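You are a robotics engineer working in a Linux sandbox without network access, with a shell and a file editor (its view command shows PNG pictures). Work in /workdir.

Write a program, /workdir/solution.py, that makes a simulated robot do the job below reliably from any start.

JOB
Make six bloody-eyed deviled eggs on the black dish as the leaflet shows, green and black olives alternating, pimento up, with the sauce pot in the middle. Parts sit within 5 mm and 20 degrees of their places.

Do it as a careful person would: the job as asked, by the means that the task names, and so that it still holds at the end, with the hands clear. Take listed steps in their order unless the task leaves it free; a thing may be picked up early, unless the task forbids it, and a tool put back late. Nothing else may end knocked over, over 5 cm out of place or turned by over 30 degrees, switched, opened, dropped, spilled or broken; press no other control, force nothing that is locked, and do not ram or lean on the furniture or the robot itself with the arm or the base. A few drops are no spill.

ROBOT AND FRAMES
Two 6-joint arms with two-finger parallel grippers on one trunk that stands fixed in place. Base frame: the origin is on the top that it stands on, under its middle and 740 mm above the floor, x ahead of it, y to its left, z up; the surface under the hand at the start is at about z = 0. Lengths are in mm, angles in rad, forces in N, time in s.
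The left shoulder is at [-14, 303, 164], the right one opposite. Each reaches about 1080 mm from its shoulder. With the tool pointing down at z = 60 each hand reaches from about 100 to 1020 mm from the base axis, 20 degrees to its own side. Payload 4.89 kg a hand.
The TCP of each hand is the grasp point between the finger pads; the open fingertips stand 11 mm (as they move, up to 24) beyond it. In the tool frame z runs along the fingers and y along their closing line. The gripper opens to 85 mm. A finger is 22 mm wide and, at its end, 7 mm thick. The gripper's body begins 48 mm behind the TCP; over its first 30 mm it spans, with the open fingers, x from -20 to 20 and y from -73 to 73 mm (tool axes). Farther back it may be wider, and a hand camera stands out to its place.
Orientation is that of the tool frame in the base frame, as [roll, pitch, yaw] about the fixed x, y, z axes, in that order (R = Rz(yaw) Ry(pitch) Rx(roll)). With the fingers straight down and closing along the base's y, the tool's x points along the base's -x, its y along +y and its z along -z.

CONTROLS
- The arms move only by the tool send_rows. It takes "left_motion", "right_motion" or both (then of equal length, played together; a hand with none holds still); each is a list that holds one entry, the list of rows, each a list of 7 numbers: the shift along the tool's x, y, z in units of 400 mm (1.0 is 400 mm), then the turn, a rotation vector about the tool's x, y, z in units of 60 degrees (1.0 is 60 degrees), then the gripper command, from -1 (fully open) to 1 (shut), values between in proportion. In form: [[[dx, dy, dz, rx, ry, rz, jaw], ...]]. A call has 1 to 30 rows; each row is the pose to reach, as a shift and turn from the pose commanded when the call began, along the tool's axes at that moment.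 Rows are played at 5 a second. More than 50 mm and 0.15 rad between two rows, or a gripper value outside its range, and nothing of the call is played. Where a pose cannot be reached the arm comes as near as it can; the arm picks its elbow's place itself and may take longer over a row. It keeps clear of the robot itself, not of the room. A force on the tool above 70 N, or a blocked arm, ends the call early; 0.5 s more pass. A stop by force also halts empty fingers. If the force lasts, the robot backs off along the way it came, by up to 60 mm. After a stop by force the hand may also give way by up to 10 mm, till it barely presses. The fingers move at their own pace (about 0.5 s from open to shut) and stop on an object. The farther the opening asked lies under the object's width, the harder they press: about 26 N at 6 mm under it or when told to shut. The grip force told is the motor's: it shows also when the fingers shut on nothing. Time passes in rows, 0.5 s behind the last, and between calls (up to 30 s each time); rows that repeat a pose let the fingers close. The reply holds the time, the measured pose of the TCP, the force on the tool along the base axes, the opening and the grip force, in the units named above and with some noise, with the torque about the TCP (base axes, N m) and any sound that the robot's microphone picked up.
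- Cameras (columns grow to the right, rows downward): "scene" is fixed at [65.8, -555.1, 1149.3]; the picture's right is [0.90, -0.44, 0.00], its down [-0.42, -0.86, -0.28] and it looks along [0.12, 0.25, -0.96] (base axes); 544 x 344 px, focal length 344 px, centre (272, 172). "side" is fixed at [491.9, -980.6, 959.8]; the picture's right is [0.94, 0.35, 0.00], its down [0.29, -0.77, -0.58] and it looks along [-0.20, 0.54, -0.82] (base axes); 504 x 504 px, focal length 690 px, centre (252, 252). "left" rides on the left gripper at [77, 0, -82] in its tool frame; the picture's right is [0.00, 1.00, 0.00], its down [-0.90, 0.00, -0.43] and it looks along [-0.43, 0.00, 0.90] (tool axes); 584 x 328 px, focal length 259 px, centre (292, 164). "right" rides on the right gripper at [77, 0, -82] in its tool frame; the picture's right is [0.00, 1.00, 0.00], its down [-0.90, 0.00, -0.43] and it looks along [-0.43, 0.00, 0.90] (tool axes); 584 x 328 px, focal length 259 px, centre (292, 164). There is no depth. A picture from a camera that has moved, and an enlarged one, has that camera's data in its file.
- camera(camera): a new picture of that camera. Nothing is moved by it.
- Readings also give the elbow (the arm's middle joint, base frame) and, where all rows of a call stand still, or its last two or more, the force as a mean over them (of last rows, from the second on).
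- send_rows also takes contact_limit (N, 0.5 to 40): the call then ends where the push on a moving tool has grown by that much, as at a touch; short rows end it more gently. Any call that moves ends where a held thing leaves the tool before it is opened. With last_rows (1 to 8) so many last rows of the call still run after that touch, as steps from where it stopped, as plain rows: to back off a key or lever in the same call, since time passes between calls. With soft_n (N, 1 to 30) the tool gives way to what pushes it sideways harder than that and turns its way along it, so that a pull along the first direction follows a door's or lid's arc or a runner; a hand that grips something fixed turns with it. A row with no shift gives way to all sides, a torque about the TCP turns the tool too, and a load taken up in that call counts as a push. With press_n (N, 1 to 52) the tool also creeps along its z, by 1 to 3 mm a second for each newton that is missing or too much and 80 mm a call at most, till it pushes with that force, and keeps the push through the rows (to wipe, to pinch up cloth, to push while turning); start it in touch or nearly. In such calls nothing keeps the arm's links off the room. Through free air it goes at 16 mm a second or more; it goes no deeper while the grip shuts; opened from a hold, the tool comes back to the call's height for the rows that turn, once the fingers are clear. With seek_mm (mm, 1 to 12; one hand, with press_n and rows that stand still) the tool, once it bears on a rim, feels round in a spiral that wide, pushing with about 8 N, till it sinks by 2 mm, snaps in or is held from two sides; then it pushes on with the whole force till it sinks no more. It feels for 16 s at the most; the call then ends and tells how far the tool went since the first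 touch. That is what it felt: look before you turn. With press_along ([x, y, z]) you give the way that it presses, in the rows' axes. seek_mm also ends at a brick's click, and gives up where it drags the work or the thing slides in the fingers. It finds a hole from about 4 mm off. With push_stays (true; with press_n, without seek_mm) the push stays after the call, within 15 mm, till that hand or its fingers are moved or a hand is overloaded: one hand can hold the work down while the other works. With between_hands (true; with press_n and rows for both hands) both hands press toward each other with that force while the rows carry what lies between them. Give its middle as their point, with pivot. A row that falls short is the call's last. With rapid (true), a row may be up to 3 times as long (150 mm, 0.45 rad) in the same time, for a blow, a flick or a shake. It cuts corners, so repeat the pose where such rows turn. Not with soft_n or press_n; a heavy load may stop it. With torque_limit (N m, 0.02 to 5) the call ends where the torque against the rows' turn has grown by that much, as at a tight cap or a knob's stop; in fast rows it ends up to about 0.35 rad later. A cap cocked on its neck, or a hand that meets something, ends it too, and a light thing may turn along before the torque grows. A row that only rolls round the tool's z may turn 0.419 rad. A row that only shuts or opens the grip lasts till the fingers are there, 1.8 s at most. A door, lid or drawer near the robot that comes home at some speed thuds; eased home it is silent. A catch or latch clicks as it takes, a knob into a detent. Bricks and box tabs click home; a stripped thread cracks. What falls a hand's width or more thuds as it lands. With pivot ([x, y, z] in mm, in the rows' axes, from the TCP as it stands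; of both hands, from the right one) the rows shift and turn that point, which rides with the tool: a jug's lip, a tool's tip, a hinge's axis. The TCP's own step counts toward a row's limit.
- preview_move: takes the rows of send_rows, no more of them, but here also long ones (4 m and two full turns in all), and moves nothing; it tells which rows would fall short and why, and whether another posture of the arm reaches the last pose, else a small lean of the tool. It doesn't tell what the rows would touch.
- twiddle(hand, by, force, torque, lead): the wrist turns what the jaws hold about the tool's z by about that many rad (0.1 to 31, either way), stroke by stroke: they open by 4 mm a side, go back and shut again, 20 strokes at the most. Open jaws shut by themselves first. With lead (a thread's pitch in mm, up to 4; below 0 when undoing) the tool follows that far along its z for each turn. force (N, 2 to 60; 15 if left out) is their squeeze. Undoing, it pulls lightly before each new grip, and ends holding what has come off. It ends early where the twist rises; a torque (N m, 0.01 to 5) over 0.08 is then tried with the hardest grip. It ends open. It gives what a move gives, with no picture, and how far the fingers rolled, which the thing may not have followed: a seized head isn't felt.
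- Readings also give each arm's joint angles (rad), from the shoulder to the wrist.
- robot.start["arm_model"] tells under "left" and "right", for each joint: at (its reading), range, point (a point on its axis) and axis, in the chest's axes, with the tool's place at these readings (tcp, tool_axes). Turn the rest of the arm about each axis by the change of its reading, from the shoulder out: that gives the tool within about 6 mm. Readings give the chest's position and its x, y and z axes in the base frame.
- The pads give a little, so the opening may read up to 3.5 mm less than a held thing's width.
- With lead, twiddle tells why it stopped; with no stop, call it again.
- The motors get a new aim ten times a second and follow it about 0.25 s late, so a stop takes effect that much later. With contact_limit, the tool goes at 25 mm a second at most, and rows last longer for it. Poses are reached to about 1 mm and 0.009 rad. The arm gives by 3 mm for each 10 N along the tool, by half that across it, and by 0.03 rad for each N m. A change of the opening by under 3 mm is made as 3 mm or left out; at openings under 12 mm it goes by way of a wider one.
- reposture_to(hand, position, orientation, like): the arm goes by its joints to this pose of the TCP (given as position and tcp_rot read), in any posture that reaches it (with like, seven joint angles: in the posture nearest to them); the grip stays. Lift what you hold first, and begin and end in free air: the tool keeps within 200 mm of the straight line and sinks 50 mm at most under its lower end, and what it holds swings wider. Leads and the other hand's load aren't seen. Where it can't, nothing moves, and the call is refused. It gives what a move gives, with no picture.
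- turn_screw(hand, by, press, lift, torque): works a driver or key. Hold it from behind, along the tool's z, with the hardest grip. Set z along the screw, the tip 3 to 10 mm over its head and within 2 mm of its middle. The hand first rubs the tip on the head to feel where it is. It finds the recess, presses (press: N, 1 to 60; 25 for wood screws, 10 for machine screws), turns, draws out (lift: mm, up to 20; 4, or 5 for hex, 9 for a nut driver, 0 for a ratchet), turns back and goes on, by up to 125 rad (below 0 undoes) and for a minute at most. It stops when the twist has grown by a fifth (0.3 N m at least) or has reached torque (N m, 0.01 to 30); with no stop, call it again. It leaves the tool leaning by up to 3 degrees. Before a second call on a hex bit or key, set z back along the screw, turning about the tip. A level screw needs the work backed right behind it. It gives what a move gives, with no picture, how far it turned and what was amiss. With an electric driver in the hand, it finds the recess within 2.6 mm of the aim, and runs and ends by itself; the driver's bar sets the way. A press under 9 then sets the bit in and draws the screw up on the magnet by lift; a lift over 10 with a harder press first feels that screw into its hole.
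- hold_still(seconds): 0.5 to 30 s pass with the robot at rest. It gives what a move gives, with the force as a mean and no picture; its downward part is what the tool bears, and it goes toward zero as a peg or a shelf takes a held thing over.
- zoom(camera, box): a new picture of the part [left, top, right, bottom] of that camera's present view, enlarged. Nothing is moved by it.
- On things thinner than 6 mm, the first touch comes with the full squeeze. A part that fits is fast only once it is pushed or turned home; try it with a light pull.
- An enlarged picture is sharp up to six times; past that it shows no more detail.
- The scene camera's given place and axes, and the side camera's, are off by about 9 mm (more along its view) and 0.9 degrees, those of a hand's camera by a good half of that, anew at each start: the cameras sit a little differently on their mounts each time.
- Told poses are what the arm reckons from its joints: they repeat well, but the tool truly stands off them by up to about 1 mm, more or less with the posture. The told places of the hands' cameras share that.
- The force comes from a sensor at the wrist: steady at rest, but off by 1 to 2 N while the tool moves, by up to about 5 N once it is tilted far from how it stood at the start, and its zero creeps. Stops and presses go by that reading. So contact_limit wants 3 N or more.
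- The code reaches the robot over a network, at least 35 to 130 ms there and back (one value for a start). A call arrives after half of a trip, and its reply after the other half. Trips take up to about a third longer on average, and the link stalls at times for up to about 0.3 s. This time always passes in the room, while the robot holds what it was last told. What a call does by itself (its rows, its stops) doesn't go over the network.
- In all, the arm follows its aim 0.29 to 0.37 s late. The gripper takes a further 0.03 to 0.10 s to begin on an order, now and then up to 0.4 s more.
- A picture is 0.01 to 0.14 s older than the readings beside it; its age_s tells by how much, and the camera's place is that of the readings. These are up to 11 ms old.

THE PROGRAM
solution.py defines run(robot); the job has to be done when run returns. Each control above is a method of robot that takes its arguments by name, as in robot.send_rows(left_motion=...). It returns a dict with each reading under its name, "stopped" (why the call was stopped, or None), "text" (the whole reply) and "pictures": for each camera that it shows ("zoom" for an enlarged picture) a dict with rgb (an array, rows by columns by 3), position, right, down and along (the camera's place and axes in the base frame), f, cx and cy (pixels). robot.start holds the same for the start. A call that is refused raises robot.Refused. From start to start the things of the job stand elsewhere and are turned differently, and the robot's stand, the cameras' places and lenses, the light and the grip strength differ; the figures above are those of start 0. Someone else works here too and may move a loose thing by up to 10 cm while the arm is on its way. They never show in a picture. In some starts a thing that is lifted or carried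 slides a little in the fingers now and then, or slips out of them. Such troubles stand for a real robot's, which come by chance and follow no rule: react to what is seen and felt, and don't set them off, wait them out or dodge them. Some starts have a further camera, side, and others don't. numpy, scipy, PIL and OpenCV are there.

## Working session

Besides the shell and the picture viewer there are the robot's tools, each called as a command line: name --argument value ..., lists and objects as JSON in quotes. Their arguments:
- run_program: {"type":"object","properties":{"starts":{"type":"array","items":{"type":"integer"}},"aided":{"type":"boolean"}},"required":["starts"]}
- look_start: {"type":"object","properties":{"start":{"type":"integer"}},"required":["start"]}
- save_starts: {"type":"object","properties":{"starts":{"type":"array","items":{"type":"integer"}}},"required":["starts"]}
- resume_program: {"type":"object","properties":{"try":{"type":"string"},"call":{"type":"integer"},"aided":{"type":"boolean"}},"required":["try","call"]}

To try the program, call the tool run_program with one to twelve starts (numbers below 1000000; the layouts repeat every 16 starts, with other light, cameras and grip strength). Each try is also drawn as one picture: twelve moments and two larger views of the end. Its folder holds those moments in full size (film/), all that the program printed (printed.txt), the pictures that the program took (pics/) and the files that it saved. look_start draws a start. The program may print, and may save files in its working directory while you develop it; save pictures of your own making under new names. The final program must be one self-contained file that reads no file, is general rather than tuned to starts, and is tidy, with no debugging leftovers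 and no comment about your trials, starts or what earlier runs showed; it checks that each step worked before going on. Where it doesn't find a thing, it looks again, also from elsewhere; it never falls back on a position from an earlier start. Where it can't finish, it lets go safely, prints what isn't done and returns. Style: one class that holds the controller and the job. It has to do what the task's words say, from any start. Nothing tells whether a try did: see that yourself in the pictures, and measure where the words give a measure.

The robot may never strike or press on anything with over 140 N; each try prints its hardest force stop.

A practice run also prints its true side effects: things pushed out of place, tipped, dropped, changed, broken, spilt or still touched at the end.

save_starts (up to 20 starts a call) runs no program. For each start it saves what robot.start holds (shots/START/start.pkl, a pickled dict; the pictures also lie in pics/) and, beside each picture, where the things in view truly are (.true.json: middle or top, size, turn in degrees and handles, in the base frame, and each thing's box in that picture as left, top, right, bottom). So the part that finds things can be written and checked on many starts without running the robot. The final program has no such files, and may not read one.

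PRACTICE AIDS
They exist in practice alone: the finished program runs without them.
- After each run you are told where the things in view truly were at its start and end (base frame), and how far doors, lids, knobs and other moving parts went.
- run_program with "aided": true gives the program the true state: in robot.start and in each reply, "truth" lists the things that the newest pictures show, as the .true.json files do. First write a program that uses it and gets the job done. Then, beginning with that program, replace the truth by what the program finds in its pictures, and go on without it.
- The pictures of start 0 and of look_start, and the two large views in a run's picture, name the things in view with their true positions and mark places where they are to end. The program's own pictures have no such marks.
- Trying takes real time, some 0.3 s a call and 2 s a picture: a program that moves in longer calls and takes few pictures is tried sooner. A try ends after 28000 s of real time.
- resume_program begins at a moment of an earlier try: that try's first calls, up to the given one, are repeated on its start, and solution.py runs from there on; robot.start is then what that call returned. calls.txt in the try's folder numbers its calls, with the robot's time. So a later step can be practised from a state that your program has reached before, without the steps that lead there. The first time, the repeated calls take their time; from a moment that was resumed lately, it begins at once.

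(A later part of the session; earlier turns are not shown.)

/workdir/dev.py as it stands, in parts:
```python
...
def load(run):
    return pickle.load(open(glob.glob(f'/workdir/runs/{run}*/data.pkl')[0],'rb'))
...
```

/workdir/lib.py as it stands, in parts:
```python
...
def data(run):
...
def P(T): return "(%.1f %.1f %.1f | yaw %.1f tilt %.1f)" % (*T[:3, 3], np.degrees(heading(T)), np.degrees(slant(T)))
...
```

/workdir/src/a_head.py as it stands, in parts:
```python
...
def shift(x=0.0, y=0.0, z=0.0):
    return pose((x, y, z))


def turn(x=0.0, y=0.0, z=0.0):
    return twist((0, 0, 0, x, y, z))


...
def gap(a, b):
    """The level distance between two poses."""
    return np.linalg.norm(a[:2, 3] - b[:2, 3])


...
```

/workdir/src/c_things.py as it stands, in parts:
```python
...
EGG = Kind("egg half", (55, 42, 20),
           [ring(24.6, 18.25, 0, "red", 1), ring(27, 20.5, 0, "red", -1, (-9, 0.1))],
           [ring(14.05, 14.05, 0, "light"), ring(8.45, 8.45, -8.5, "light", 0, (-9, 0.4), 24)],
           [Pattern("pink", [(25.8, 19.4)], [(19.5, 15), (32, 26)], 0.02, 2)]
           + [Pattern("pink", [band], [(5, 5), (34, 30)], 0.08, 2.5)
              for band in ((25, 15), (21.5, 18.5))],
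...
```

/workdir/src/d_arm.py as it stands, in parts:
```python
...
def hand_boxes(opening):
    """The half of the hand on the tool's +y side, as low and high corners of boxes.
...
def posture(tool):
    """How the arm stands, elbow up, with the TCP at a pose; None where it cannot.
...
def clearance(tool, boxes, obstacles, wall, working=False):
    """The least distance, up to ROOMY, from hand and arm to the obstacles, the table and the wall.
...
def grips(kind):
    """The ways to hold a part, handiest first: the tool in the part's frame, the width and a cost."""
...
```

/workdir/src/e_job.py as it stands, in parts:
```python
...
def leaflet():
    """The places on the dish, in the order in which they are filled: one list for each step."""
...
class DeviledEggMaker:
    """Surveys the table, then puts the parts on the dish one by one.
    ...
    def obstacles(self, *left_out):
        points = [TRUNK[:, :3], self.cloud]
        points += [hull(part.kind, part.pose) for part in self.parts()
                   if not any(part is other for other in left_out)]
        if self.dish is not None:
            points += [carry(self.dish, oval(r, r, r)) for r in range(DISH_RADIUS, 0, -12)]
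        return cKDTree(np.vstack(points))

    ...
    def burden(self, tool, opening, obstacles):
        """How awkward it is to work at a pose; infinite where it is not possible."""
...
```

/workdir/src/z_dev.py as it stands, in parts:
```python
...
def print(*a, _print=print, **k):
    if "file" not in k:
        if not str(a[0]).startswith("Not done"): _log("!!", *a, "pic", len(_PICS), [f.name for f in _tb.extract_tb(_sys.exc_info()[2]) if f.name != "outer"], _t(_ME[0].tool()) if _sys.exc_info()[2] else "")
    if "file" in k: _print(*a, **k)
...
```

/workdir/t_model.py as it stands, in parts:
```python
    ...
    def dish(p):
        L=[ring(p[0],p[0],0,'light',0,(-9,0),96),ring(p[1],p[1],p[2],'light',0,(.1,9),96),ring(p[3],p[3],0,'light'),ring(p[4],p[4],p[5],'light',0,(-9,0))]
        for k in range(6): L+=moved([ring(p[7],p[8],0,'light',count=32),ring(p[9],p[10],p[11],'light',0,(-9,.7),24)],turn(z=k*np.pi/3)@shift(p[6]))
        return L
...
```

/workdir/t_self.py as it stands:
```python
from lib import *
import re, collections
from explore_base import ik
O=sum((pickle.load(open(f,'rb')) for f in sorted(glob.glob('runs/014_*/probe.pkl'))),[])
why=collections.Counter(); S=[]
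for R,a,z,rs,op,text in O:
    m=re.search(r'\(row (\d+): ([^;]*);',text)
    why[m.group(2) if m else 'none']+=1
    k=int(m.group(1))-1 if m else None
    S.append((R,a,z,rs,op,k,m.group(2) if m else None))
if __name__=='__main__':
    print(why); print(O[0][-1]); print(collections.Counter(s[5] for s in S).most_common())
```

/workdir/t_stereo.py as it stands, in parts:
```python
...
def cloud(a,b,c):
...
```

run_program --starts '[3,9,12,7,10,2]' --aided true

```text
start 3: the program ran to its end; ended at 774 s after 575 calls; force stops 0; side effects: none; picture: runs/018_start3/film.png
truly, at the start (base frame, mm): deviled egg dish middle [297.0, -159.0, 8.0], turned -90.0 degrees; dyed egg half middle [402.0, 114.0, 19.0], turned -27.0 degrees; yolk ball middle [188.0, -341.0, 15.0], turned -85.0 degrees; green olive middle [294.0, -337.0, 11.0], turned -85.0 degrees; dyed egg half middle [93.0, -205.0, 10.0], turned 154.0 degrees; yolk ball middle [194.0, -403.0, 15.0], turned -85.0 degrees; black olive middle [299.0, -393.0, 11.0], turned -85.0 degrees; dyed egg half middle [315.0, 141.0, 19.0], turned -106.0 degrees; yolk ball middle [199.0, -465.0, 15.0], turned -85.0 degrees; green olive middle [350.0, -444.0, 11.0], turned -85.0 degrees; dyed egg half middle [301.0, -10.0, 19.0], turned -4.0 degrees; yolk ball middle [245.0, -336.0, 15.0], turned -85.0 degrees; black olive middle [304.0, -449.0, 11.0], turned -85.0 degrees; dyed egg half middle [10.0, -105.0, 10.0], turned 170.0 degrees; yolk ball middle [251.0, -397.0, 15.0], turned -85.0 degrees; green olive middle [345.0, -389.0, 11.0], turned -85.0 degrees
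truly, at the end (base frame, mm): deviled egg dish middle [297.0, -159.0, 8.0], turned -90.0 degrees; dyed egg half middle [238.0, -125.0, 18.0], turned -30.0 degrees; yolk ball middle [238.0, -125.0, 30.0], turned -53.0 degrees; green olive middle [237.0, -194.0, 44.0], turned -57.0 degrees; dyed egg half middle [356.0, -193.0, 18.0], turned 150.0 degrees; yolk ball middle [237.0, -194.0, 30.0], turned -26.0 degrees; black olive middle [298.0, -228.0, 44.0], turned -39.0 degrees; dyed egg half middle [237.0, -194.0, 18.0], turned -151.0 degrees; yolk ball middle [297.0, -228.0, 30.0], turned -54.0 degrees; green olive middle [298.0, -90.0, 44.0], turned -23.0 degrees; dyed egg half middle [297.0, -228.0, 18.0], turned 90.0 degrees; yolk ball middle [356.0, -125.0, 30.0], turned -27.0 degrees; black olive middle [237.0, -125.0, 44.0], turned -11.0 degrees; dyed egg half middle [356.0, -125.0, 18.0], turned -148.0 degrees; yolk ball middle [356.0, -193.0, 30.0], turned -39.0 degrees; green olive middle [357.0, -194.0, 44.0], turned -68.0 degrees
placed 19 setbacks 2

start 9: the program ran to its end; ended at 549 s after 367 calls; force stops 0; side effects: none; picture: runs/018_start9/film.png
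truly, at the start (base frame, mm): deviled egg dish middle [257.0, -309.0, 8.0], turned -5.0 degrees; dyed egg half middle [337.0, -18.0, 19.0], turned 3.0 degrees; yolk ball middle [282.0, -479.0, 15.0], turned -96.0 degrees; green olive middle [387.0, -495.0, 11.0], turned -96.0 degrees; dyed egg half middle [348.0, -118.0, 19.0], turned -35.0 degrees; yolk ball middle [276.0, -541.0, 15.0], turned -96.0 degrees; black olive middle [381.0, -551.0, 11.0], turned -96.0 degrees; dyed egg half middle [78.0, -79.0, 10.0], turned 93.0 degrees; yolk ball middle [270.0, -603.0, 15.0], turned -96.0 degrees; green olive middle [422.0, -611.0, 11.0], turned -96.0 degrees; dyed egg half middle [435.0, -18.0, 19.0], turned 121.0 degrees; yolk ball middle [340.0, -485.0, 15.0], turned -96.0 degrees; black olive middle [376.0, -607.0, 11.0], turned -96.0 degrees; dyed egg half middle [425.0, -306.0, 10.0], turned 102.0 degrees; yolk ball middle [334.0, -546.0, 15.0], turned -96.0 degrees; green olive middle [427.0, -556.0, 11.0], turned -96.0 degrees
truly, at the end (base frame, mm): deviled egg dish middle [257.0, -309.0, 8.0], turned -5.0 degrees; dyed egg half middle [189.0, -303.0, 18.0], turned -5.0 degrees; yolk ball middle [282.0, -479.0, 15.0], turned -96.0 degrees; green olive middle [387.0, -495.0, 11.0], turned -96.0 degrees; dyed egg half middle [325.0, -315.0, 18.0], turned -4.0 degrees; yolk ball middle [276.0, -541.0, 15.0], turned -96.0 degrees; black olive middle [381.0, -551.0, 11.0], turned -96.0 degrees; dyed egg half middle [78.0, -79.0, 10.0], turned 93.0 degrees; yolk ball middle [270.0, -603.0, 15.0], turned -96.0 degrees; green olive middle [422.0, -611.0, 11.0], turned -96.0 degrees; dyed egg half middle [227.0, -248.0, 18.0], turned -65.0 degrees; yolk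 ball middle [340.0, -485.0, 15.0], turned -96.0 degrees; black olive middle [376.0, -607.0, 11.0], turned -96.0 degrees; dyed egg half middle [286.0, -371.0, 18.0], turned -64.0 degrees; yolk ball middle [334.0, -546.0, 15.0], turned -96.0 degrees; green olive middle [427.0, -556.0, 11.0], turned -96.0 degrees
placed 5 setbacks 20

start 12: the program ran to its end; ended at 720 s after 535 calls; force stops 0; side effects: none; picture: runs/018_start12/film.png
truly, at the start (base frame, mm): deviled egg dish middle [380.0, -259.0, 8.0], turned -92.0 degrees; dyed egg half middle [399.0, 44.0, 19.0], turned 106.0 degrees; yolk ball middle [237.0, -439.0, 15.0], turned -84.0 degrees; green olive middle [343.0, -435.0, 11.0], turned -84.0 degrees; dyed egg half middle [304.0, 57.0, 19.0], turned -153.0 degrees; yolk ball middle [243.0, -501.0, 15.0], turned -84.0 degrees; black olive middle [348.0, -491.0, 11.0], turned -84.0 degrees; dyed egg half middle [200.0, -203.0, 10.0], turned -116.0 degrees; yolk ball middle [249.0, -563.0, 15.0], turned -84.0 degrees; green olive middle [400.0, -542.0, 11.0], turned -84.0 degrees; dyed egg half middle [323.0, -30.0, 19.0], turned 87.0 degrees; yolk ball middle [294.0, -434.0, 15.0], turned -84.0 degrees; black olive middle [354.0, -546.0, 11.0], turned -84.0 degrees; dyed egg half middle [615.0, 17.0, 10.0], turned 119.0 degrees; yolk ball middle [301.0, -495.0, 15.0], turned -84.0 degrees; green olive middle [394.0, -486.0, 11.0], turned -84.0 degrees
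truly, at the end (base frame, mm): deviled egg dish middle [380.0, -259.0, 8.0], turned -92.0 degrees; dyed egg half middle [438.0, -296.0, 18.0], turned 148.0 degrees; yolk ball middle [319.0, -292.0, 30.0], turned -69.0 degrees; green olive middle [319.0, -291.0, 44.0], turned -43.0 degrees; dyed egg half middle [322.0, -223.0, 18.0], turned 149.0 degrees; yolk ball middle [322.0, -223.0, 30.0], turned -8.0 degrees; black olive middle [323.0, -224.0, 44.0], turned -42.0 degrees; dyed egg half middle [378.0, -328.0, 18.0], turned -92.0 degrees; yolk ball middle [382.0, -192.0, 30.0], turned 3.0 degrees; green olive middle [439.0, -296.0, 44.0], turned -89.0 degrees; dyed egg half middle [320.0, -292.0, 18.0], turned 29.0 degrees; yolk ball middle [378.0, -328.0, 30.0], turned -12.0 degrees; black olive middle [379.0, -327.0, 44.0], turned -63.0 degrees; dyed egg half middle [439.0, -227.0, 18.0], turned -152.0 degrees; yolk ball middle [438.0, -296.0, 30.0], turned -11.0 degrees; green olive middle [380.0, -193.0, 44.0], turned -27.0 degrees
placed 19 setbacks 0

start 7: the program ran to its end; ended at 798 s after 549 calls; force stops 0; side effects: none; picture: runs/018_start7/film.png
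truly, at the start (base frame, mm): deviled egg dish middle [339.0, -117.0, 8.0], turned -93.0 degrees; dyed egg half middle [373.0, 89.0, 19.0], turned -154.0 degrees; yolk ball middle [219.0, -293.0, 15.0], turned -87.0 degrees; green olive middle [326.0, -293.0, 11.0], turned -87.0 degrees; dyed egg half middle [157.0, -176.0, 10.0], turned 149.0 degrees; yolk ball middle [223.0, -355.0, 15.0], turned -87.0 degrees; black olive middle [328.0, -349.0, 11.0], turned -87.0 degrees; dyed egg half middle [441.0, 203.0, 12.0], turned 11.0 degrees; yolk ball middle [226.0, -417.0, 15.0], turned -87.0 degrees; green olive middle [377.0, -403.0, 11.0], turned -87.0 degrees; dyed egg half middle [135.0, 128.0, 10.0], turned 119.0 degrees; yolk ball middle [277.0, -290.0, 15.0], turned -87.0 degrees; black olive middle [331.0, -405.0, 11.0], turned -87.0 degrees; dyed egg half middle [279.0, 59.0, 19.0], turned 138.0 degrees; yolk ball middle [280.0, -352.0, 15.0], turned -87.0 degrees; green olive middle [374.0, -347.0, 11.0], turned -87.0 degrees
truly, at the end (base frame, mm): deviled egg dish middle [339.0, -117.0, 8.0], turned -93.0 degrees; dyed egg half middle [278.0, -148.0, 18.0], turned -153.0 degrees; yolk ball middle [282.0, -80.0, 30.0], turned 179.0 degrees; green olive middle [330.0, -297.0, 11.0], turned -88.0 degrees; dyed egg half middle [335.0, -185.0, 18.0], turned 86.0 degrees; yolk ball middle [335.0, -185.0, 30.0], turned -94.0 degrees; black olive middle [332.0, -353.0, 11.0], turned -88.0 degrees; dyed egg half middle [282.0, -80.0, 18.0], turned -33.0 degrees; yolk ball middle [278.0, -148.0, 30.0], turned -74.0 degrees; green olive middle [380.0, -407.0, 11.0], turned -88.0 degrees; dyed egg half middle [400.0, -86.0, 18.0], turned -154.0 degrees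; yolk ball middle [230.0, -307.0, 15.0], turned -95.0 degrees; black olive middle [334.0, -409.0, 11.0], turned -88.0 degrees; dyed egg half middle [396.0, -154.0, 18.0], turned 147.0 degrees; yolk ball middle [344.0, -48.0, 30.0], turned 0.0 degrees; green olive middle [378.0, -351.0, 11.0], turned -88.0 degrees
placed 11 setbacks 20

start 10: the program ran to its end; ended at 704 s after 545 calls; force stops 0; side effects: none; picture: runs/018_start10/film.png
truly, at the start (base frame, mm): deviled egg dish middle [347.0, -109.0, 8.0], turned -90.0 degrees; dyed egg half middle [223.0, 184.0, 14.0], turned -76.0 degrees; yolk ball middle [223.0, -280.0, 15.0], turned -88.0 degrees; green olive middle [329.0, -282.0, 11.0], turned -88.0 degrees; dyed egg half middle [176.0, -155.0, 10.0], turned 17.0 degrees; yolk ball middle [226.0, -342.0, 15.0], turned -88.0 degrees; black olive middle [332.0, -338.0, 11.0], turned -88.0 degrees; dyed egg half middle [134.0, -31.0, 10.0], turned -58.0 degrees; yolk ball middle [228.0, -404.0, 15.0], turned -88.0 degrees; green olive middle [380.0, -392.0, 11.0], turned -88.0 degrees; dyed egg half middle [315.0, 57.0, 19.0], turned -78.0 degrees; yolk ball middle [281.0, -278.0, 15.0], turned -88.0 degrees; black olive middle [334.0, -393.0, 11.0], turned -88.0 degrees; dyed egg half middle [385.0, 205.0, 19.0], turned -128.0 degrees; yolk ball middle [284.0, -339.0, 15.0], turned -88.0 degrees; green olive middle [378.0, -336.0, 11.0], turned -88.0 degrees
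truly, at the end (base frame, mm): deviled egg dish middle [347.0, -109.0, 8.0], turned -90.0 degrees; dyed egg half middle [347.0, -41.0, 18.0], turned -90.0 degrees; yolk ball middle [288.0, -75.0, 30.0], turned -58.0 degrees; green olive middle [346.0, -177.0, 44.0], turned -119.0 degrees; dyed egg half middle [288.0, -75.0, 18.0], turned 150.0 degrees; yolk ball middle [347.0, -177.0, 30.0], turned -38.0 degrees; black olive middle [406.0, -144.0, 44.0], turned -57.0 degrees; dyed egg half middle [407.0, -74.0, 18.0], turned 30.0 degrees; yolk ball middle [288.0, -144.0, 30.0], turned -24.0 degrees; green olive middle [289.0, -75.0, 44.0], turned 16.0 degrees; dyed egg half middle [348.0, -177.0, 18.0], turned -91.0 degrees; yolk ball middle [407.0, -74.0, 30.0], turned -121.0 degrees; black olive middle [289.0, -143.0, 44.0], turned -12.0 degrees; dyed egg half middle [288.0, -144.0, 18.0], turned -149.0 degrees; yolk ball middle [347.0, -41.0, 30.0], turned 32.0 degrees; green olive middle [407.0, -74.0, 44.0], turned -42.0 degrees
placed 19 setbacks 0

start 2: the program ran to its end; ended at 619 s after 402 calls; force stops 0; side effects: none; picture: runs/018_start2/film.png
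truly, at the start (base frame, mm): deviled egg dish middle [286.0, -174.0, 8.0], turned -91.0 degrees; dyed egg half middle [229.0, 55.0, 19.0], turned 54.0 degrees; yolk ball middle [203.0, -343.0, 15.0], turned -88.0 degrees; green olive middle [309.0, -345.0, 11.0], turned -88.0 degrees; dyed egg half middle [394.0, 11.0, 19.0], turned 92.0 degrees; yolk ball middle [205.0, -405.0, 15.0], turned -88.0 degrees; black olive middle [311.0, -401.0, 11.0], turned -88.0 degrees; dyed egg half middle [325.0, 95.0, 19.0], turned 23.0 degrees; yolk ball middle [207.0, -467.0, 15.0], turned -88.0 degrees; green olive middle [359.0, -455.0, 11.0], turned -88.0 degrees; dyed egg half middle [56.0, -116.0, 10.0], turned -102.0 degrees; yolk ball middle [261.0, -341.0, 15.0], turned -88.0 degrees; black olive middle [313.0, -457.0, 11.0], turned -88.0 degrees; dyed egg half middle [111.0, -19.0, 10.0], turned 0.0 degrees; yolk ball middle [263.0, -403.0, 15.0], turned -88.0 degrees; green olive middle [357.0, -399.0, 11.0], turned -88.0 degrees
truly, at the end (base frame, mm): deviled egg dish middle [286.0, -174.0, 8.0], turned -91.0 degrees; dyed egg half middle [227.0, -208.0, 18.0], turned 30.0 degrees; yolk ball middle [203.0, -343.0, 15.0], turned -88.0 degrees; green olive middle [309.0, -345.0, 11.0], turned -88.0 degrees; dyed egg half middle [286.0, -242.0, 18.0], turned 89.0 degrees; yolk ball middle [205.0, -405.0, 15.0], turned -88.0 degrees; black olive middle [311.0, -401.0, 11.0], turned -88.0 degrees; dyed egg half middle [346.0, -209.0, 18.0], turned -31.0 degrees; yolk ball middle [207.0, -467.0, 15.0], turned -88.0 degrees; green olive middle [359.0, -455.0, 11.0], turned -88.0 degrees; dyed egg half middle [287.0, -106.0, 18.0], turned -91.0 degrees; yolk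 ball middle [261.0, -341.0, 15.0], turned -88.0 degrees; black olive middle [313.0, -457.0, 11.0], turned -88.0 degrees; dyed egg half middle [111.0, -19.0, 10.0], turned 0.0 degrees; yolk ball middle [263.0, -403.0, 15.0], turned -88.0 degrees; green olive middle [357.0, -399.0, 11.0], turned -88.0 degrees
placed 5 setbacks 20
```

```bash
cd /workdir; for s in 3 9 7 2; do echo == $s; grep -n -E '!!|lose_|STOP|INSPECTED|END|text' runs/018_start$s/log.txt | cut -c1-200 | head -9; done; grep -E 'INSP' runs/018_start1[02]/log.txt
```

```text
== 3
128:[597.5] !! Setback: the fingers found no olive pic 155 ['make', 'fill', 'pick', 'squeeze'] (349.2 -445.1 33.8 | yaw -45 tilt 0)
129:[606.4]   lose_sight (351.3 -440.3 34.7 | yaw -0 tilt 0.0) 0.11   TRUE ? pic 159
130:[606.4] !! Setback: the olive is not where it was pic 159 ['make', 'fill', 'examine', 'lose_sight'] (387.6 -494.6 79.7 | yaw -39 tilt 26)
167:[770.5] INSPECTED ['0.81', '0.80', '0.78', '0.82', '0.73', '0.63', '0.86'] pic 207
168:[774.0] END cpu 79 rss 274
== 9
61:[326.2] !! Setback: the egg half cannot be gripped pic 85 ['make', 'fill', 'plan_grip'] (161.5 -59.0 75.7 | yaw -34 tilt 26)
63:[336.9] !! Setback: the egg half cannot be gripped pic 89 ['make', 'fill', 'plan_grip'] (79.6 -155.4 87.0 | yaw -33 tilt 11)
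65:[347.8] !! Setback: the egg half cannot be gripped pic 93 ['make', 'fill', 'plan_grip'] (149.3 -49.9 86.3 | yaw -34 tilt 12)
67:[358.7] !! Setback: the egg half cannot be gripped pic 97 ['make', 'fill', 'plan_grip'] (79.6 -155.5 86.9 | yaw -34 tilt 11)
69:[369.2] !! Setback: the egg half cannot be gripped pic 101 ['make', 'fill', 'plan_grip'] (149.0 -49.9 87.2 | yaw -34 tilt 11)
71:[379.8] !! Setback: the egg half cannot be gripped pic 105 ['make', 'fill', 'plan_grip'] (79.8 -155.3 86.7 | yaw -34 tilt 11)
73:[390.8] !! Setback: the egg half cannot be gripped pic 109 ['make', 'fill', 'plan_grip'] (149.6 -50.4 86.6 | yaw -34 tilt 11)
75:[402.0] !! Setback: the egg half cannot be gripped pic 113 ['make', 'fill', 'plan_grip'] (80.7 -155.3 86.4 | yaw -34 tilt 11)
77:[414.1] !! Setback: the egg half cannot be gripped pic 117 ['make', 'fill', 'plan_grip'] (149.7 -50.9 87.4 | yaw -33 tilt 12)
== 7
26:[146.3] !! Setback: there is no clear way pic 42 ['make', 'fill', 'pick', 'travel', 'fail_at'] (206.2 151.2 64.2 | yaw 8 tilt 40)
66:[309.5] !! Setback: there is no clear way pic 86 ['make', 'fill', 'pick', 'travel', 'fail_at'] (202.4 71.6 74.3 | yaw 8 tilt 26)
116:[509.1] !! Setback: the yolk cannot be gripped pic 138 ['make', 'fill', 'plan_grip'] (353.1 -276.8 93.2 | yaw 65 tilt 11)
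118:[521.9] !! Setback: the yolk cannot be gripped pic 142 ['make', 'fill', 'plan_grip'] (231.8 -198.1 63.0 | yaw 71 tilt 12)
120:[538.4] !! Setback: the yolk cannot be gripped pic 146 ['make', 'fill', 'plan_grip'] (351.2 -237.6 64.9 | yaw 71 tilt 12)
122:[555.0] !! Setback: the yolk cannot be gripped pic 150 ['make', 'fill', 'plan_grip'] (231.8 -197.1 59.8 | yaw 71 tilt 11)
124:[571.1] !! Setback: the yolk cannot be gripped pic 154 ['make', 'fill', 'plan_grip'] (346.3 -250.8 65.7 | yaw 71 tilt 0)
126:[587.4] !! Setback: the yolk cannot be gripped pic 158 ['make', 'fill', 'plan_grip'] (227.3 -210.6 67.2 | yaw 71 tilt 0)
129:[619.6]   lower short 1.5 STOP (261.1 -247.1 28.8 | yaw 93 tilt 37) 40.9 0.1
== 2
64:[313.4] !! Setback: the egg half cannot be gripped pic 82 ['make', 'fill', 'plan_grip'] (160.1 51.8 74.3 | yaw 8 tilt 25)
66:[328.6] !! Setback: the egg half cannot be gripped pic 86 ['make', 'fill', 'plan_grip'] (178.2 -72.6 72.6 | yaw 9 tilt 26)
68:[343.5] !! Setback: the egg half cannot be gripped pic 90 ['make', 'fill', 'plan_grip'] (159.5 52.0 73.6 | yaw 9 tilt 26)
70:[358.2] !! Setback: the egg half cannot be gripped pic 94 ['make', 'fill', 'plan_grip'] (178.2 -72.7 72.7 | yaw 9 tilt 26)
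72:[374.6] !! Setback: the egg half cannot be gripped pic 98 ['make', 'fill', 'plan_grip'] (160.2 51.8 73.6 | yaw 8 tilt 26)
74:[389.6] !! Setback: the egg half cannot be gripped pic 102 ['make', 'fill', 'plan_grip'] (177.9 -72.5 73.0 | yaw 8 tilt 26)
76:[404.6] !! Setback: the egg half cannot be gripped pic 106 ['make', 'fill', 'plan_grip'] (160.5 51.9 73.9 | yaw 8 tilt 25)
78:[420.3] !! Setback: the egg half cannot be gripped pic 110 ['make', 'fill', 'plan_grip'] (177.9 -72.6 73.2 | yaw 8 tilt 26)
80:[435.8] !! Setback: the egg half cannot be gripped pic 114 ['make', 'fill', 'plan_grip'] (159.6 52.0 73.9 | yaw 8 tilt 26)
runs/018_start10/log.txt:[701.1] INSPECTED ['0.82', '0.80', '0.84', '0.63', '0.70', '0.77', '0.81'] pic 194
runs/018_start12/log.txt:[716.5] INSPECTED ['0.70', '0.70', '0.81', '0.79', '0.62', '0.63', '0.85'] pic 191
```

```bash
cd /workdir && for s in 9 2; do echo == $s; grep -v loose runs/018_start$s/log.txt | grep -E 'examine|grip|seat|dish \(' | head -20 | cut -c1-130; done; echo; sed -n '104,135p' runs/018_start7/log.txt | cut -c1-170;  echo; sed -n '123,135p' runs/018_start3/log.txt | cut -c1-170
```

```text
== 9
[119.5] dish (257.9 -308.6 14.9 | yaw -5 tilt 0.0) 0.91 [([257.0, -309.0, 8.0], -5.0)]
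[148.8] examine egg half  (536.5 0.9 20.4 | yaw 95 tilt 0.0) 0.93   TRUE ? pic 41
[148.8]   grip (536.3 3.3 34.8 | yaw 95 tilt 26) w 42.0 cost 0.91 26.0 0
[164.5]   seat (218.7 -364.8 27.9 | yaw -125 tilt 0.0) ['0.89', '0.88'] dish (257.6 -309.0 14.9 | yaw -5 tilt 0.0)
[179.5] examine egg half  (219.2 -364.5 27.6 | yaw 55 tilt 0.0) 0.70   TRUE ? pic 49
[193.9] examine egg half  (337.8 -17.8 28.3 | yaw 3 tilt 0.0) 0.96   TRUE err [ 0.8  0.2 -0.7] yaw 3.0 tilt 0 dyed  pic 53
[193.9]   grip (337.6 -14.5 40.6 | yaw 93 tilt 33) w 55.0 cost 1.45 33.0 0
[208.6]   seat (189.4 -303.0 27.9 | yaw 175 tilt 0.0) ['0.85', '0.83'] dish (257.2 -308.6 14.9 | yaw -5 tilt 0.0)
[225.6] examine egg half  (425.4 -305.8 19.9 | yaw 102 tilt 0.0) 0.96   TRUE err [ 0.4  0.2 -0.1] yaw 102.0 tilt 0 dyed  pic 61
[225.6]   grip (425.4 -305.7 33.1 | yaw 102 tilt 9) w 42.0 cost 0.31 9.0 0
[241.6]   seat (286.3 -370.5 27.8 | yaw -65 tilt 0.0) ['0.89', '0.89'] dish (257.3 -308.9 14.8 | yaw -5 tilt 0.0)
[258.5] examine egg half  (435.9 -18.0 28.2 | yaw 120 tilt 0.0) 0.92   TRUE err [ 0.9 -0.  -0.8] yaw 121.0 tilt 0 dyed  pic 69
[258.5]   grip (436.2 -18.5 42.3 | yaw -60 tilt 18) w 42.0 cost 0.63 18.0 0
[275.3]   seat (228.7 -246.7 27.8 | yaw 115 tilt 0.0) ['0.82', '0.88'] dish (257.4 -308.3 14.8 | yaw -5 tilt 0.0)
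[293.1] examine egg half  (348.7 -117.5 27.6 | yaw 145 tilt 0.0) 0.94   TRUE err [ 0.7  0.5 -1.4] yaw -35.0 tilt 0 dyed  pic 77
[293.1]   grip (348.7 -117.5 39.3 | yaw -35 tilt 0) w 42.0 cost 0.00 0.0 0
[309.5]   seat (325.3 -314.6 27.8 | yaw -5 tilt 0.0) ['0.98', '0.82'] dish (257.6 -308.9 14.8 | yaw -5 tilt 0.0)
[326.2] examine egg half  (79.0 -78.6 19.2 | yaw 93 tilt 0.0) 0.97   TRUE err [ 1.   0.4 -0.8] yaw 93.0 tilt 0 dyed  pic 85
[326.2] !! Setback: the egg half cannot be gripped pic 85 ['make', 'fill', 'plan_grip'] (161.5 -59.0 75.7 | yaw -34 tilt 26)
[336.9] examine egg half  (79.1 -78.5 19.3 | yaw 94 tilt 0.0) 0.93   TRUE err [ 1.1  0.5 -0.7] yaw 93.0 tilt 0 dyed  pic 89
== 2
[115.6] dish (286.1 -173.8 14.4 | yaw 29 tilt 0.0) 0.93 [([286.0, -174.0, 8.0], -91.0)]
[148.4] examine egg half  (228.7 56.0 27.4 | yaw 54 tilt 0.0) 0.94   TRUE err [-0.3  1.  -1.6] yaw 54.0 tilt 0 dyed  pic 42
[148.4]   grip (228.7 56.0 39.2 | yaw 54 tilt 0) w 42.0 cost 0.00 0.0 0
[159.8]   seat (226.8 -207.2 27.5 | yaw -151 tilt 0.0) ['0.91', '0.89'] dish (286.0 -173.8 14.5 | yaw 29 tilt 0.0)
[175.9] examine egg half  (393.4 12.1 27.5 | yaw 92 tilt 0.0) 0.97   TRUE err [-0.6  1.1 -1.5] yaw 92.0 tilt 0 dyed  pic 50
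[175.9]   grip (393.4 12.1 39.3 | yaw 92 tilt 0) w 42.0 cost 0.00 0.0 0
[191.7]   seat (285.5 -241.8 27.5 | yaw -91 tilt 0.0) ['0.95', '0.88'] dish (286.2 -173.8 14.5 | yaw 29 tilt 0.0)
[210.0] examine egg half  (403.3 156.3 20.5 | yaw 15 tilt 36.9) 0.81   TRUE ? pic 58
[210.0]   grip (402.7 162.0 28.1 | yaw 105 tilt 37) w 55.0 cost 0.30 0.0 0
[227.4]   seat (227.8 -138.9 27.5 | yaw 149 tilt 0.0) ['0.95', '0.82'] dish (286.2 -173.6 14.5 | yaw 29 tilt 0.0)
[244.4] examine egg half  (324.8 95.9 28.0 | yaw 22 tilt 0.0) 0.90   TRUE err [-0.2  0.9 -1. ] yaw 23.0 tilt 0 dyed  pic 66
[244.4]   grip (324.8 95.9 39.8 | yaw 22 tilt 0) w 42.0 cost 0.00 0.0 0
[260.8]   seat (344.8 -208.6 27.5 | yaw -31 tilt 0.0) ['0.87', '0.85'] dish (286.3 -174.0 14.5 | yaw 29 tilt 0.0)
[277.5] examine egg half  (55.9 -115.1 18.9 | yaw 79 tilt 0.0) 0.96   TRUE err [-0.1  0.9 -1.1] yaw -102.0 tilt 0 dyed  pic 74
[277.5]   grip (55.9 -115.3 32.1 | yaw 79 tilt 9) w 42.0 cost 0.31 -9.0 0
[296.1]   seat (286.8 -105.7 27.5 | yaw 89 tilt 0.0) ['0.93', '0.86'] dish (285.9 -173.7 14.5 | yaw 29 tilt 0.0)
[313.4] examine egg half  (110.1 -18.9 18.9 | yaw 0 tilt 0.0) 0.91   TRUE err [-0.9  0.1 -1.1] yaw 0.0 tilt 0 dyed  pic 82
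[313.4] !! Setback: the egg half cannot be gripped pic 82 ['make', 'fill', 'plan_grip'] (160.1 51.8 74.3 | yaw 8 tilt 25)
[328.6] examine egg half  (110.2 -18.9 19.2 | yaw 1 tilt 0.0) 0.90   TRUE err [-0.8  0.1 -0.8] yaw 0.0 tilt 0 dyed  pic 86
[328.6] !! Setback: the egg half cannot be gripped pic 86 ['make', 'fill', 'plan_grip'] (178.2 -72.6 72.6 | yaw 9 tilt 26)

[462.3]   seat (395.9 -154.0 42.3 | yaw -33 tilt 0.0) ['0.79', '0.78'] dish (339.3 -116.9 15.3 | yaw -33 tilt 0.0)
[467.3]   lower short 0.8  (395.5 -154.6 55.6 | yaw 42 tilt 9) 27.9 3.2
[470.1]   DONE 0.91 (-0.0 -0.1 0.4 | yaw 30 tilt 0.8)   TRUE ? pic 126
[476.6] examine yolk  (280.1 -351.3 26.4 | yaw -0 tilt 0.0) 0.94   TRUE err [0.1 0.7 0.4] yaw -87.0 tilt 0 yolk  pic 130
[476.6]   grip (280.5 -351.4 39.1 | yaw -30 tilt 9) w 29.0 cost 0.31 9.0 0
[485.5]     jaw 26.6 28.5 2.7
[488.5]   squeeze 26.1 27.9 4.6 last fit 0.94
[494.5]   hold 0.89 [-0.67  0.24  0.12  0.35  0.25  0.06]   TRUE err [-0.5 -0.1 -0.2] yaw 1.0 tilt 0 yolk  pic 132
[494.5]   seat (343.6 -48.2 42.4 | yaw 87 tilt 0.0) ['0.84', '0.82'] dish (339.0 -116.6 15.4 | yaw -33 tilt 0.0)
[499.6]   lower short 0.8  (344.4 -48.5 56.0 | yaw 56 tilt 9) 27.9 4.5
[502.4]   DONE 0.95 (-0.1 -0.3 0.7 | yaw -0 tilt 0.6)   TRUE err [-0.6 -0.9  2.1] yaw 0.0 tilt 0 yolk  pic 134
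[509.1] examine yolk  (276.5 -259.7 -3.8 | yaw 4 tilt 98.6) 0.68   TRUE ? pic 138
[509.1] !! Setback: the yolk cannot be gripped pic 138 ['make', 'fill', 'plan_grip'] (353.1 -276.8 93.2 | yaw 65 tilt 11)
[521.9] examine yolk  (276.5 -257.2 -2.2 | yaw 2 tilt 70.0) 0.62   TRUE ? pic 142
[521.9] !! Setback: the yolk cannot be gripped pic 142 ['make', 'fill', 'plan_grip'] (231.8 -198.1 63.0 | yaw 71 tilt 12)
[538.4] examine yolk  (276.6 -257.9 -6.8 | yaw 3 tilt 81.1) 0.65   TRUE ? pic 146
[538.4] !! Setback: the yolk cannot be gripped pic 146 ['make', 'fill', 'plan_grip'] (351.2 -237.6 64.9 | yaw 71 tilt 12)
[555.0] examine yolk  (277.1 -257.9 -8.6 | yaw 3 tilt 80.7) 0.63   TRUE ? pic 150
[555.0] !! Setback: the yolk cannot be gripped pic 150 ['make', 'fill', 'plan_grip'] (231.8 -197.1 59.8 | yaw 71 tilt 11)
[571.1] examine yolk  (276.9 -257.8 -7.3 | yaw 1 tilt 81.7) 0.69   TRUE ? pic 154
[571.1] !! Setback: the yolk cannot be gripped pic 154 ['make', 'fill', 'plan_grip'] (346.3 -250.8 65.7 | yaw 71 tilt 0)
[587.4] examine yolk  (271.3 -258.3 1.5 | yaw 10 tilt 70.1) 0.62   TRUE ? pic 158
[587.4] !! Setback: the yolk cannot be gripped pic 158 ['make', 'fill', 'plan_grip'] (227.3 -210.6 67.2 | yaw 71 tilt 0)
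[604.7] examine yolk  (263.1 -259.9 13.7 | yaw 4 tilt 70.1) 0.67   TRUE ? pic 162
[604.7]   grip (261.7 -247.0 26.2 | yaw 94 tilt 37) w 29.0 cost 2.65 -33.0 3
[619.6]   lower short 1.5 STOP (261.1 -247.1 28.8 | yaw 93 tilt 37) 40.9 0.1
[634.8] !! Setback: the fingers found no yolk pic 163 ['make', 'fill', 'pick', 'squeeze'] (261.3 -247.5 28.9 | yaw 93 tilt 37)
[644.0] examine yolk  (263.8 -263.2 1.6 | yaw 4 tilt 87.1) 0.65   TRUE ? pic 167
[644.0] !! Setback: the yolk cannot be gripped pic 167 ['make', 'fill', 'plan_grip'] (266.7 -230.0 96.1 | yaw 113 tilt 0)
[658.4] examine yolk  (263.5 -263.6 -0.8 | yaw -0 tilt 87.4) 0.64   TRUE ? pic 171
[658.4] !! Setback: the yolk cannot be gripped pic 171 ['make', 'fill', 'plan_grip'] (255.8 -202.3 62.4 | yaw 112 tilt 26)
[674.0] examine yolk  (263.1 -263.3 1.5 | yaw -0 tilt 87.4) 0.63   TRUE ? pic 175

[559.8]   seat (356.3 -194.6 51.7 | yaw -30 tilt 0.0) ['0.83', '0.96'] dish (297.0 -160.2 15.7 | yaw -30 tilt 0.0)
[565.2]   lower short 0.5  (355.3 -195.3 68.5 | yaw 45 tilt 0) 17.6 4.5
[568.1]   DONE 0.86 (1.2 -1.6 0.7 | yaw 45 tilt 1.4)   TRUE err [-0.7 -1.6  1.3] yaw -68.0 tilt 3 green pic 150
[575.0] examine olive green (349.8 -445.2 18.2 | yaw -0 tilt 0.0) 0.95   TRUE err [-0.2 -1.2  0.2] yaw -85.0 tilt 0 green pic 154
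[575.0]   grip (349.8 -445.2 34.6 | yaw -45 tilt 0) w 18.0 cost 0.00 0.0 0
[597.5] !! Setback: the fingers found no olive pic 155 ['make', 'fill', 'pick', 'squeeze'] (349.2 -445.1 33.8 | yaw -45 tilt 0)
[606.4]   lose_sight (351.3 -440.3 34.7 | yaw -0 tilt 0.0) 0.11   TRUE ? pic 159
[606.4] !! Setback: the olive is not where it was pic 159 ['make', 'fill', 'examine', 'lose_sight'] (387.6 -494.6 79.7 | yaw -39 tilt 26)
[615.3] searched (349.8 -445.2 18.3 | yaw -0 tilt 180) missing [0, 0, 0, 0] last [('olive', 'green', '(332.8 -421.3 15.9 | yaw 0 tilt 0.0)')] pic 163
[622.4] examine olive green (332.4 -421.0 17.8 | yaw 0 tilt 0.0) 0.92   TRUE err [-0.6 -1.  -0.2] yaw -84.0 tilt 0 green pic 167
[622.4]   grip (332.4 -421.0 34.2 | yaw 0 tilt 0) w 18.0 cost 0.00 0.0 0
[631.2]   squeeze 16.2 17.6 4.5 last fit 0.90
[637.5]   hold 1.00 [-0.2  -0.73 -0.27  0.06 -0.15  0.  ]   TRUE err [ 0.7 -0.3  0.2] yaw -23.0 tilt 0 green pic 169
```

```bash
cd /workdir && cat > t_c.py <<'E'
from lib import *
def job_of(run):
    D=pickle.load(open(f'runs/{run}/data.pkl','rb'))
    j=DeviledEggMaker.__new__(DeviledEggMaker); j.cloud=D['cloud']; j.dish=D['dish']; j.wall=650; j.steps=leaflet(); j.places=[p for s in j.steps for p in s]; j.loose=[]; j.held=None; j.failed_poses=[]; j.opening=85
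    return j
if __name__=='__main__':
  for run,egg,well in (('018_start9',shift(79,-78.6,19.5)@turn(z=np.radians(93)),(296,-253)),('018_start2',shift(110.2,-18.9,19.2),(346,-141))):
    j=job_of(run)
    place=min(j.steps[0],key=lambda p:gap(j.dish@p.frame,shift(*well)))
    for p in j.steps[0]:
        if p is not place: p.part=SimpleNamespace(kind=EGG,pose=j.dish@p.frame,seat=p.frame)
    part=SimpleNamespace(kind=EGG,pose=egg); j.loose=[part]
    obs=j.obstacles(part); seat=j.dish@place.frame; print(run,P(seat))
    near=j.cloud[np.linalg.norm(j.cloud[:,:2]-egg[:2,3],axis=1)<150]; print(len(near), near[near[:,2]>near[:,2].max()-30][:3] if len(near) else '')
    for g in grips(EGG):
        if g.family[1]==0 and round(np.degrees(g.family[2]))%90==0:
            t=egg@g.tool; a=posture(t); a2=posture(shift(z=50)@t)
            s=[j.burden(seat@turn(z=an)@g.tool,g.width+8,obs) for an in (0,np.pi)]
            print(' ang %.0f lean %.0f'%(np.degrees(g.family[2]),np.degrees(g.family[0])),'pick', a and round(a.spare), a2 and round(a2.spare), a and round(clearance(t,hand_boxes(g.width+11),obs,650,True),1),'set',np.array(s))
E
python3 t_c.py
```

```text
018_start9 (296.3 -253.1 27.8 | yaw 55.3 tilt 0.0)
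750 [[ 40.   -30.   106.37]
 [ 40.   -30.    89.05]
 [ 40.   -20.   105.95]]
 ang 0 lean 0 pick None None None set [0.13 0.4 ]
 ang 180 lean 0 pick None None None set [0.4  0.13]
 ang 90 lean 0 pick None None None set [0.24 0.14]
 ang 270 lean 0 pick None None None set [0.14 0.24]
 ang 0 lean 9 pick None None None set [0.04  inf]
 ang 0 lean -9 pick None None None set [ inf 0.34]
 ang 180 lean 9 pick None None None set [ inf 0.04]
 ang 180 lean -9 pick None None None set [0.34  inf]
 ang 90 lean 9 pick None None None set [0.23 0.13]
 ang 90 lean -9 pick None None None set [0.25 0.15]
 ang 270 lean 9 pick None None None set [0.13 0.23]
 ang 270 lean -9 pick None None None set [0.15 0.25]
 ang 0 lean 18 pick None None None set [0.11  inf]
 ang 0 lean -18 pick None None None set [ inf 0.43]
 ang 180 lean 18 pick None None None set [ inf 0.11]
 ang 180 lean -18 pick None None None set [0.43  inf]
 ang 0 lean 26 pick None None None set [0.12  inf]
 ang 0 lean -26 pick None None None set [ inf 0.46]
 ang 180 lean 26 pick None None None set [ inf 0.12]
 ang 180 lean -26 pick None None None set [0.46  inf]
 ang 90 lean 18 pick None None None set [0.22 0.11]
 ang 90 lean -18 pick None None None set [0.26 0.16]
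 ang 270 lean 18 pick None None None set [0.11 0.22]
 ang 270 lean -18 pick None None None set [0.16 0.26]
 ang 0 lean 33 pick None None None set [0.05  inf]
 ang 0 lean -33 pick None None None set [ inf 0.41]
 ang 180 lean 33 pick None None None set [ inf 0.05]
 ang 180 lean -33 pick None None None set [0.41  inf]
 ang 90 lean 26 pick None None None set [inf 0.1]
 ang 90 lean -26 pick None None None set [0.27  inf]
 ang 270 lean 26 pick None None None set [0.1 inf]
 ang 270 lean -26 pick None None None set [ inf 0.27]
 ang 0 lean 40 pick None None None set [ 0. inf]
 ang 0 lean -40 pick None None None set [inf inf]
 ang 180 lean 40 pick None None None set [inf  0.]
 ang 180 lean -40 pick None None None set [inf inf]
 ang 90 lean 33 pick None None None set [inf 0.1]
 ang 90 lean -33 pick None None None set [0.86  inf]
 ang 270 lean 33 pick None None None set [0.1 inf]
 ang 270 lean -33 pick None None None set [ inf 0.86]
 ang 90 lean 40 pick None None None set [ inf 0.09]
 ang 90 lean -40 pick None None None set [inf inf]
 ang 270 lean 40 pick None None None set [0.09  inf]
 ang 270 lean -40 pick None None None set [inf inf]
018_start2 (345.2 -140.5 27.5 | yaw 29.2 tilt 0.0)
647 [[ 40.   -30.   111.32]
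 [ 40.   -30.    93.75]
 [ 40.   -20.   105.33]]
 ang 0 lean 0 pick None None None set [0.11  inf]
 ang 180 lean 0 pick None None None set [ inf 0.11]
 ang 90 lean 0 pick None None None set [0.15 0.23]
 ang 270 lean 0 pick None None None set [0.23 0.15]
 ang 0 lean 9 pick None None None set [0.04  inf]
 ang 0 lean -9 pick None None None set [0.13  inf]
 ang 180 lean 9 pick None None None set [ inf 0.04]
 ang 180 lean -9 pick None None None set [ inf 0.13]
 ang 90 lean 9 pick None None None set [0.14 0.22]
 ang 90 lean -9 pick None None None set [0.16 0.24]
 ang 270 lean 9 pick None None None set [0.22 0.14]
 ang 270 lean -9 pick None None None set [0.24 0.16]
 ang 0 lean 18 pick None None None set [0.12  inf]
 ang 0 lean -18 pick None None None set [0.18  inf]
 ang 180 lean 18 pick None None None set [ inf 0.12]
 ang 180 lean -18 pick None None None set [ inf 0.18]
 ang 0 lean 26 pick None None None set [0.15  inf]
 ang 0 lean -26 pick None None None set [0.36  inf]
 ang 180 lean 26 pick None None None set [ inf 0.15]
 ang 180 lean -26 pick None None None set [ inf 0.36]
 ang 90 lean 18 pick None None None set [0.13 0.2 ]
 ang 90 lean -18 pick None None None set [0.18 0.25]
 ang 270 lean 18 pick None None None set [0.2  0.13]
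 ang 270 lean -18 pick None None None set [0.25 0.18]
 ang 0 lean 33 pick None None None set [0.08  inf]
 ang 0 lean -33 pick None None None set [inf inf]
 ang 180 lean 33 pick None None None set [ inf 0.08]
 ang 180 lean -33 pick None None None set [inf inf]
 ang 90 lean 26 pick None None None set [0.11 0.19]
 ang 90 lean -26 pick None None None set [0.19 0.26]
 ang 270 lean 26 pick None None None set [0.19 0.11]
 ang 270 lean -26 pick None None None set [0.26 0.19]
 ang 0 lean 40 pick None None None set [0.04  inf]
 ang 0 lean -40 pick None None None set [inf inf]
 ang 180 lean 40 pick None None None set [ inf 0.04]
 ang 180 lean -40 pick None None None set [inf inf]
 ang 90 lean 33 pick None None None set [0.1  0.18]
 ang 90 lean -33 pick None None None set [0.74 0.27]
 ang 270 lean 33 pick None None None set [0.18 0.1 ]
 ang 270 lean -33 pick None None None set [0.27 0.74]
 ang 90 lean 40 pick None None None set [0.09 0.16]
 ang 90 lean -40 pick None None None set [ inf 0.28]
 ang 270 lean 40 pick None None None set [0.16 0.09]
 ang 270 lean -40 pick None None None set [0.28  inf]
```

```bash
cd /workdir && cat t_self6.py | head -60; ls -la runs | tail -32 | cut -c30-; ls runs/014*; tail -40 runs/014*/solution.py
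```

```text
from t_self import *
L=[]
for R,a,z,rs,op,k,why in S:
    P_=lambda q: shift(60+q*np.cos(a),-420+q*np.sin(a),z)@R
    if why and k>=4:
        ok=[q for q in range(rs[k]-30,rs[0],2) if posture(P_(q))]
        if ok: L.append((ok[0]-rs[k],z)); 
        if ok and ok[0]-rs[k]<-2: 
            from t_self5 import feats
            print(ok[0]-rs[k],why[:12],feats(P_(rs[k]+5),85))
L=np.array(L); print(len(L),np.percentile(L[:,0],[0,1,2,5,25,50,75,95,100]))
t=time.time(); T=shift(400,-400,50)@downward(0,0)
for _ in range(1000): posture(T)
print(time.time()-t)
for p,y,l in (((167,-295.5,178.8),104,11),((91.6,-556.6,81),-35,40),((90,-553.3,83.3),-47,34)):
    T=pose(p)@downward(np.radians(y),np.radians(l)); a=posture(T); print(a and (a.spare,a.roll))
6 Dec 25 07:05 011_start0
6 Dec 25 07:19 012_start0
6 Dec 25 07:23 013_start0
6 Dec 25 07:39 013_start1
6 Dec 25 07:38 013_start10
6 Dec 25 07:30 013_start12
6 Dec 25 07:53 013_start15
6 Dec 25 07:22 013_start2
6 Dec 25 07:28 013_start3
6 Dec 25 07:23 013_start4
6 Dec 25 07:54 013_start5
6 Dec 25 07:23 013_start6
6 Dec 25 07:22 013_start7
6 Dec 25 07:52 013_start9
6 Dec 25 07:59 014_start0
6 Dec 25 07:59 014_start1
6 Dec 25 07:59 014_start2
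6 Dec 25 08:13 015_start1
6 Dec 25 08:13 015_start12
6 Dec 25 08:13 015_start3
6 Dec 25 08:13 015_start4
6 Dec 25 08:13 015_start7
6 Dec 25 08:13 015_start9
6 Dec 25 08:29 016_start1
6 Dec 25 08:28 016_start4
6 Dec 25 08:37 017_start1
6 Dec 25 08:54 018_start10
6 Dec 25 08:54 018_start12
6 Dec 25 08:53 018_start2
6 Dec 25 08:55 018_start3
6 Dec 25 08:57 018_start7
6 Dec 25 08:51 018_start9
runs/014_start0:
calls.txt
film
film.png
pics
printed.txt
probe.pkl
solution.py

runs/014_start1:
calls.txt
film
film.png
pics
printed.txt
probe.pkl
solution.py

runs/014_start2:
calls.txt
film
film.png
pics
printed.txt
probe.pkl
solution.pytail: option used in invalid context -- 4
```

```bash
cd /workdir && cat > t_a.py <<'E'
from lib import *
from PIL import Image
D=data('018_start9'); D2=data('018_start2')
ims=[D['pics'][i]['rgb'] for i in (81,83)]+[D2['pics'][i]['rgb'] for i in (78,80)]
ims+=[D['pics'][i]['rgb'] for i in (23,24)]
Image.fromarray(np.vstack([np.hstack(ims[k:k+2]) for k in (0,2,4)])).save('view/a.png')
E
python3 t_a.py
```

```text
(no output)
```

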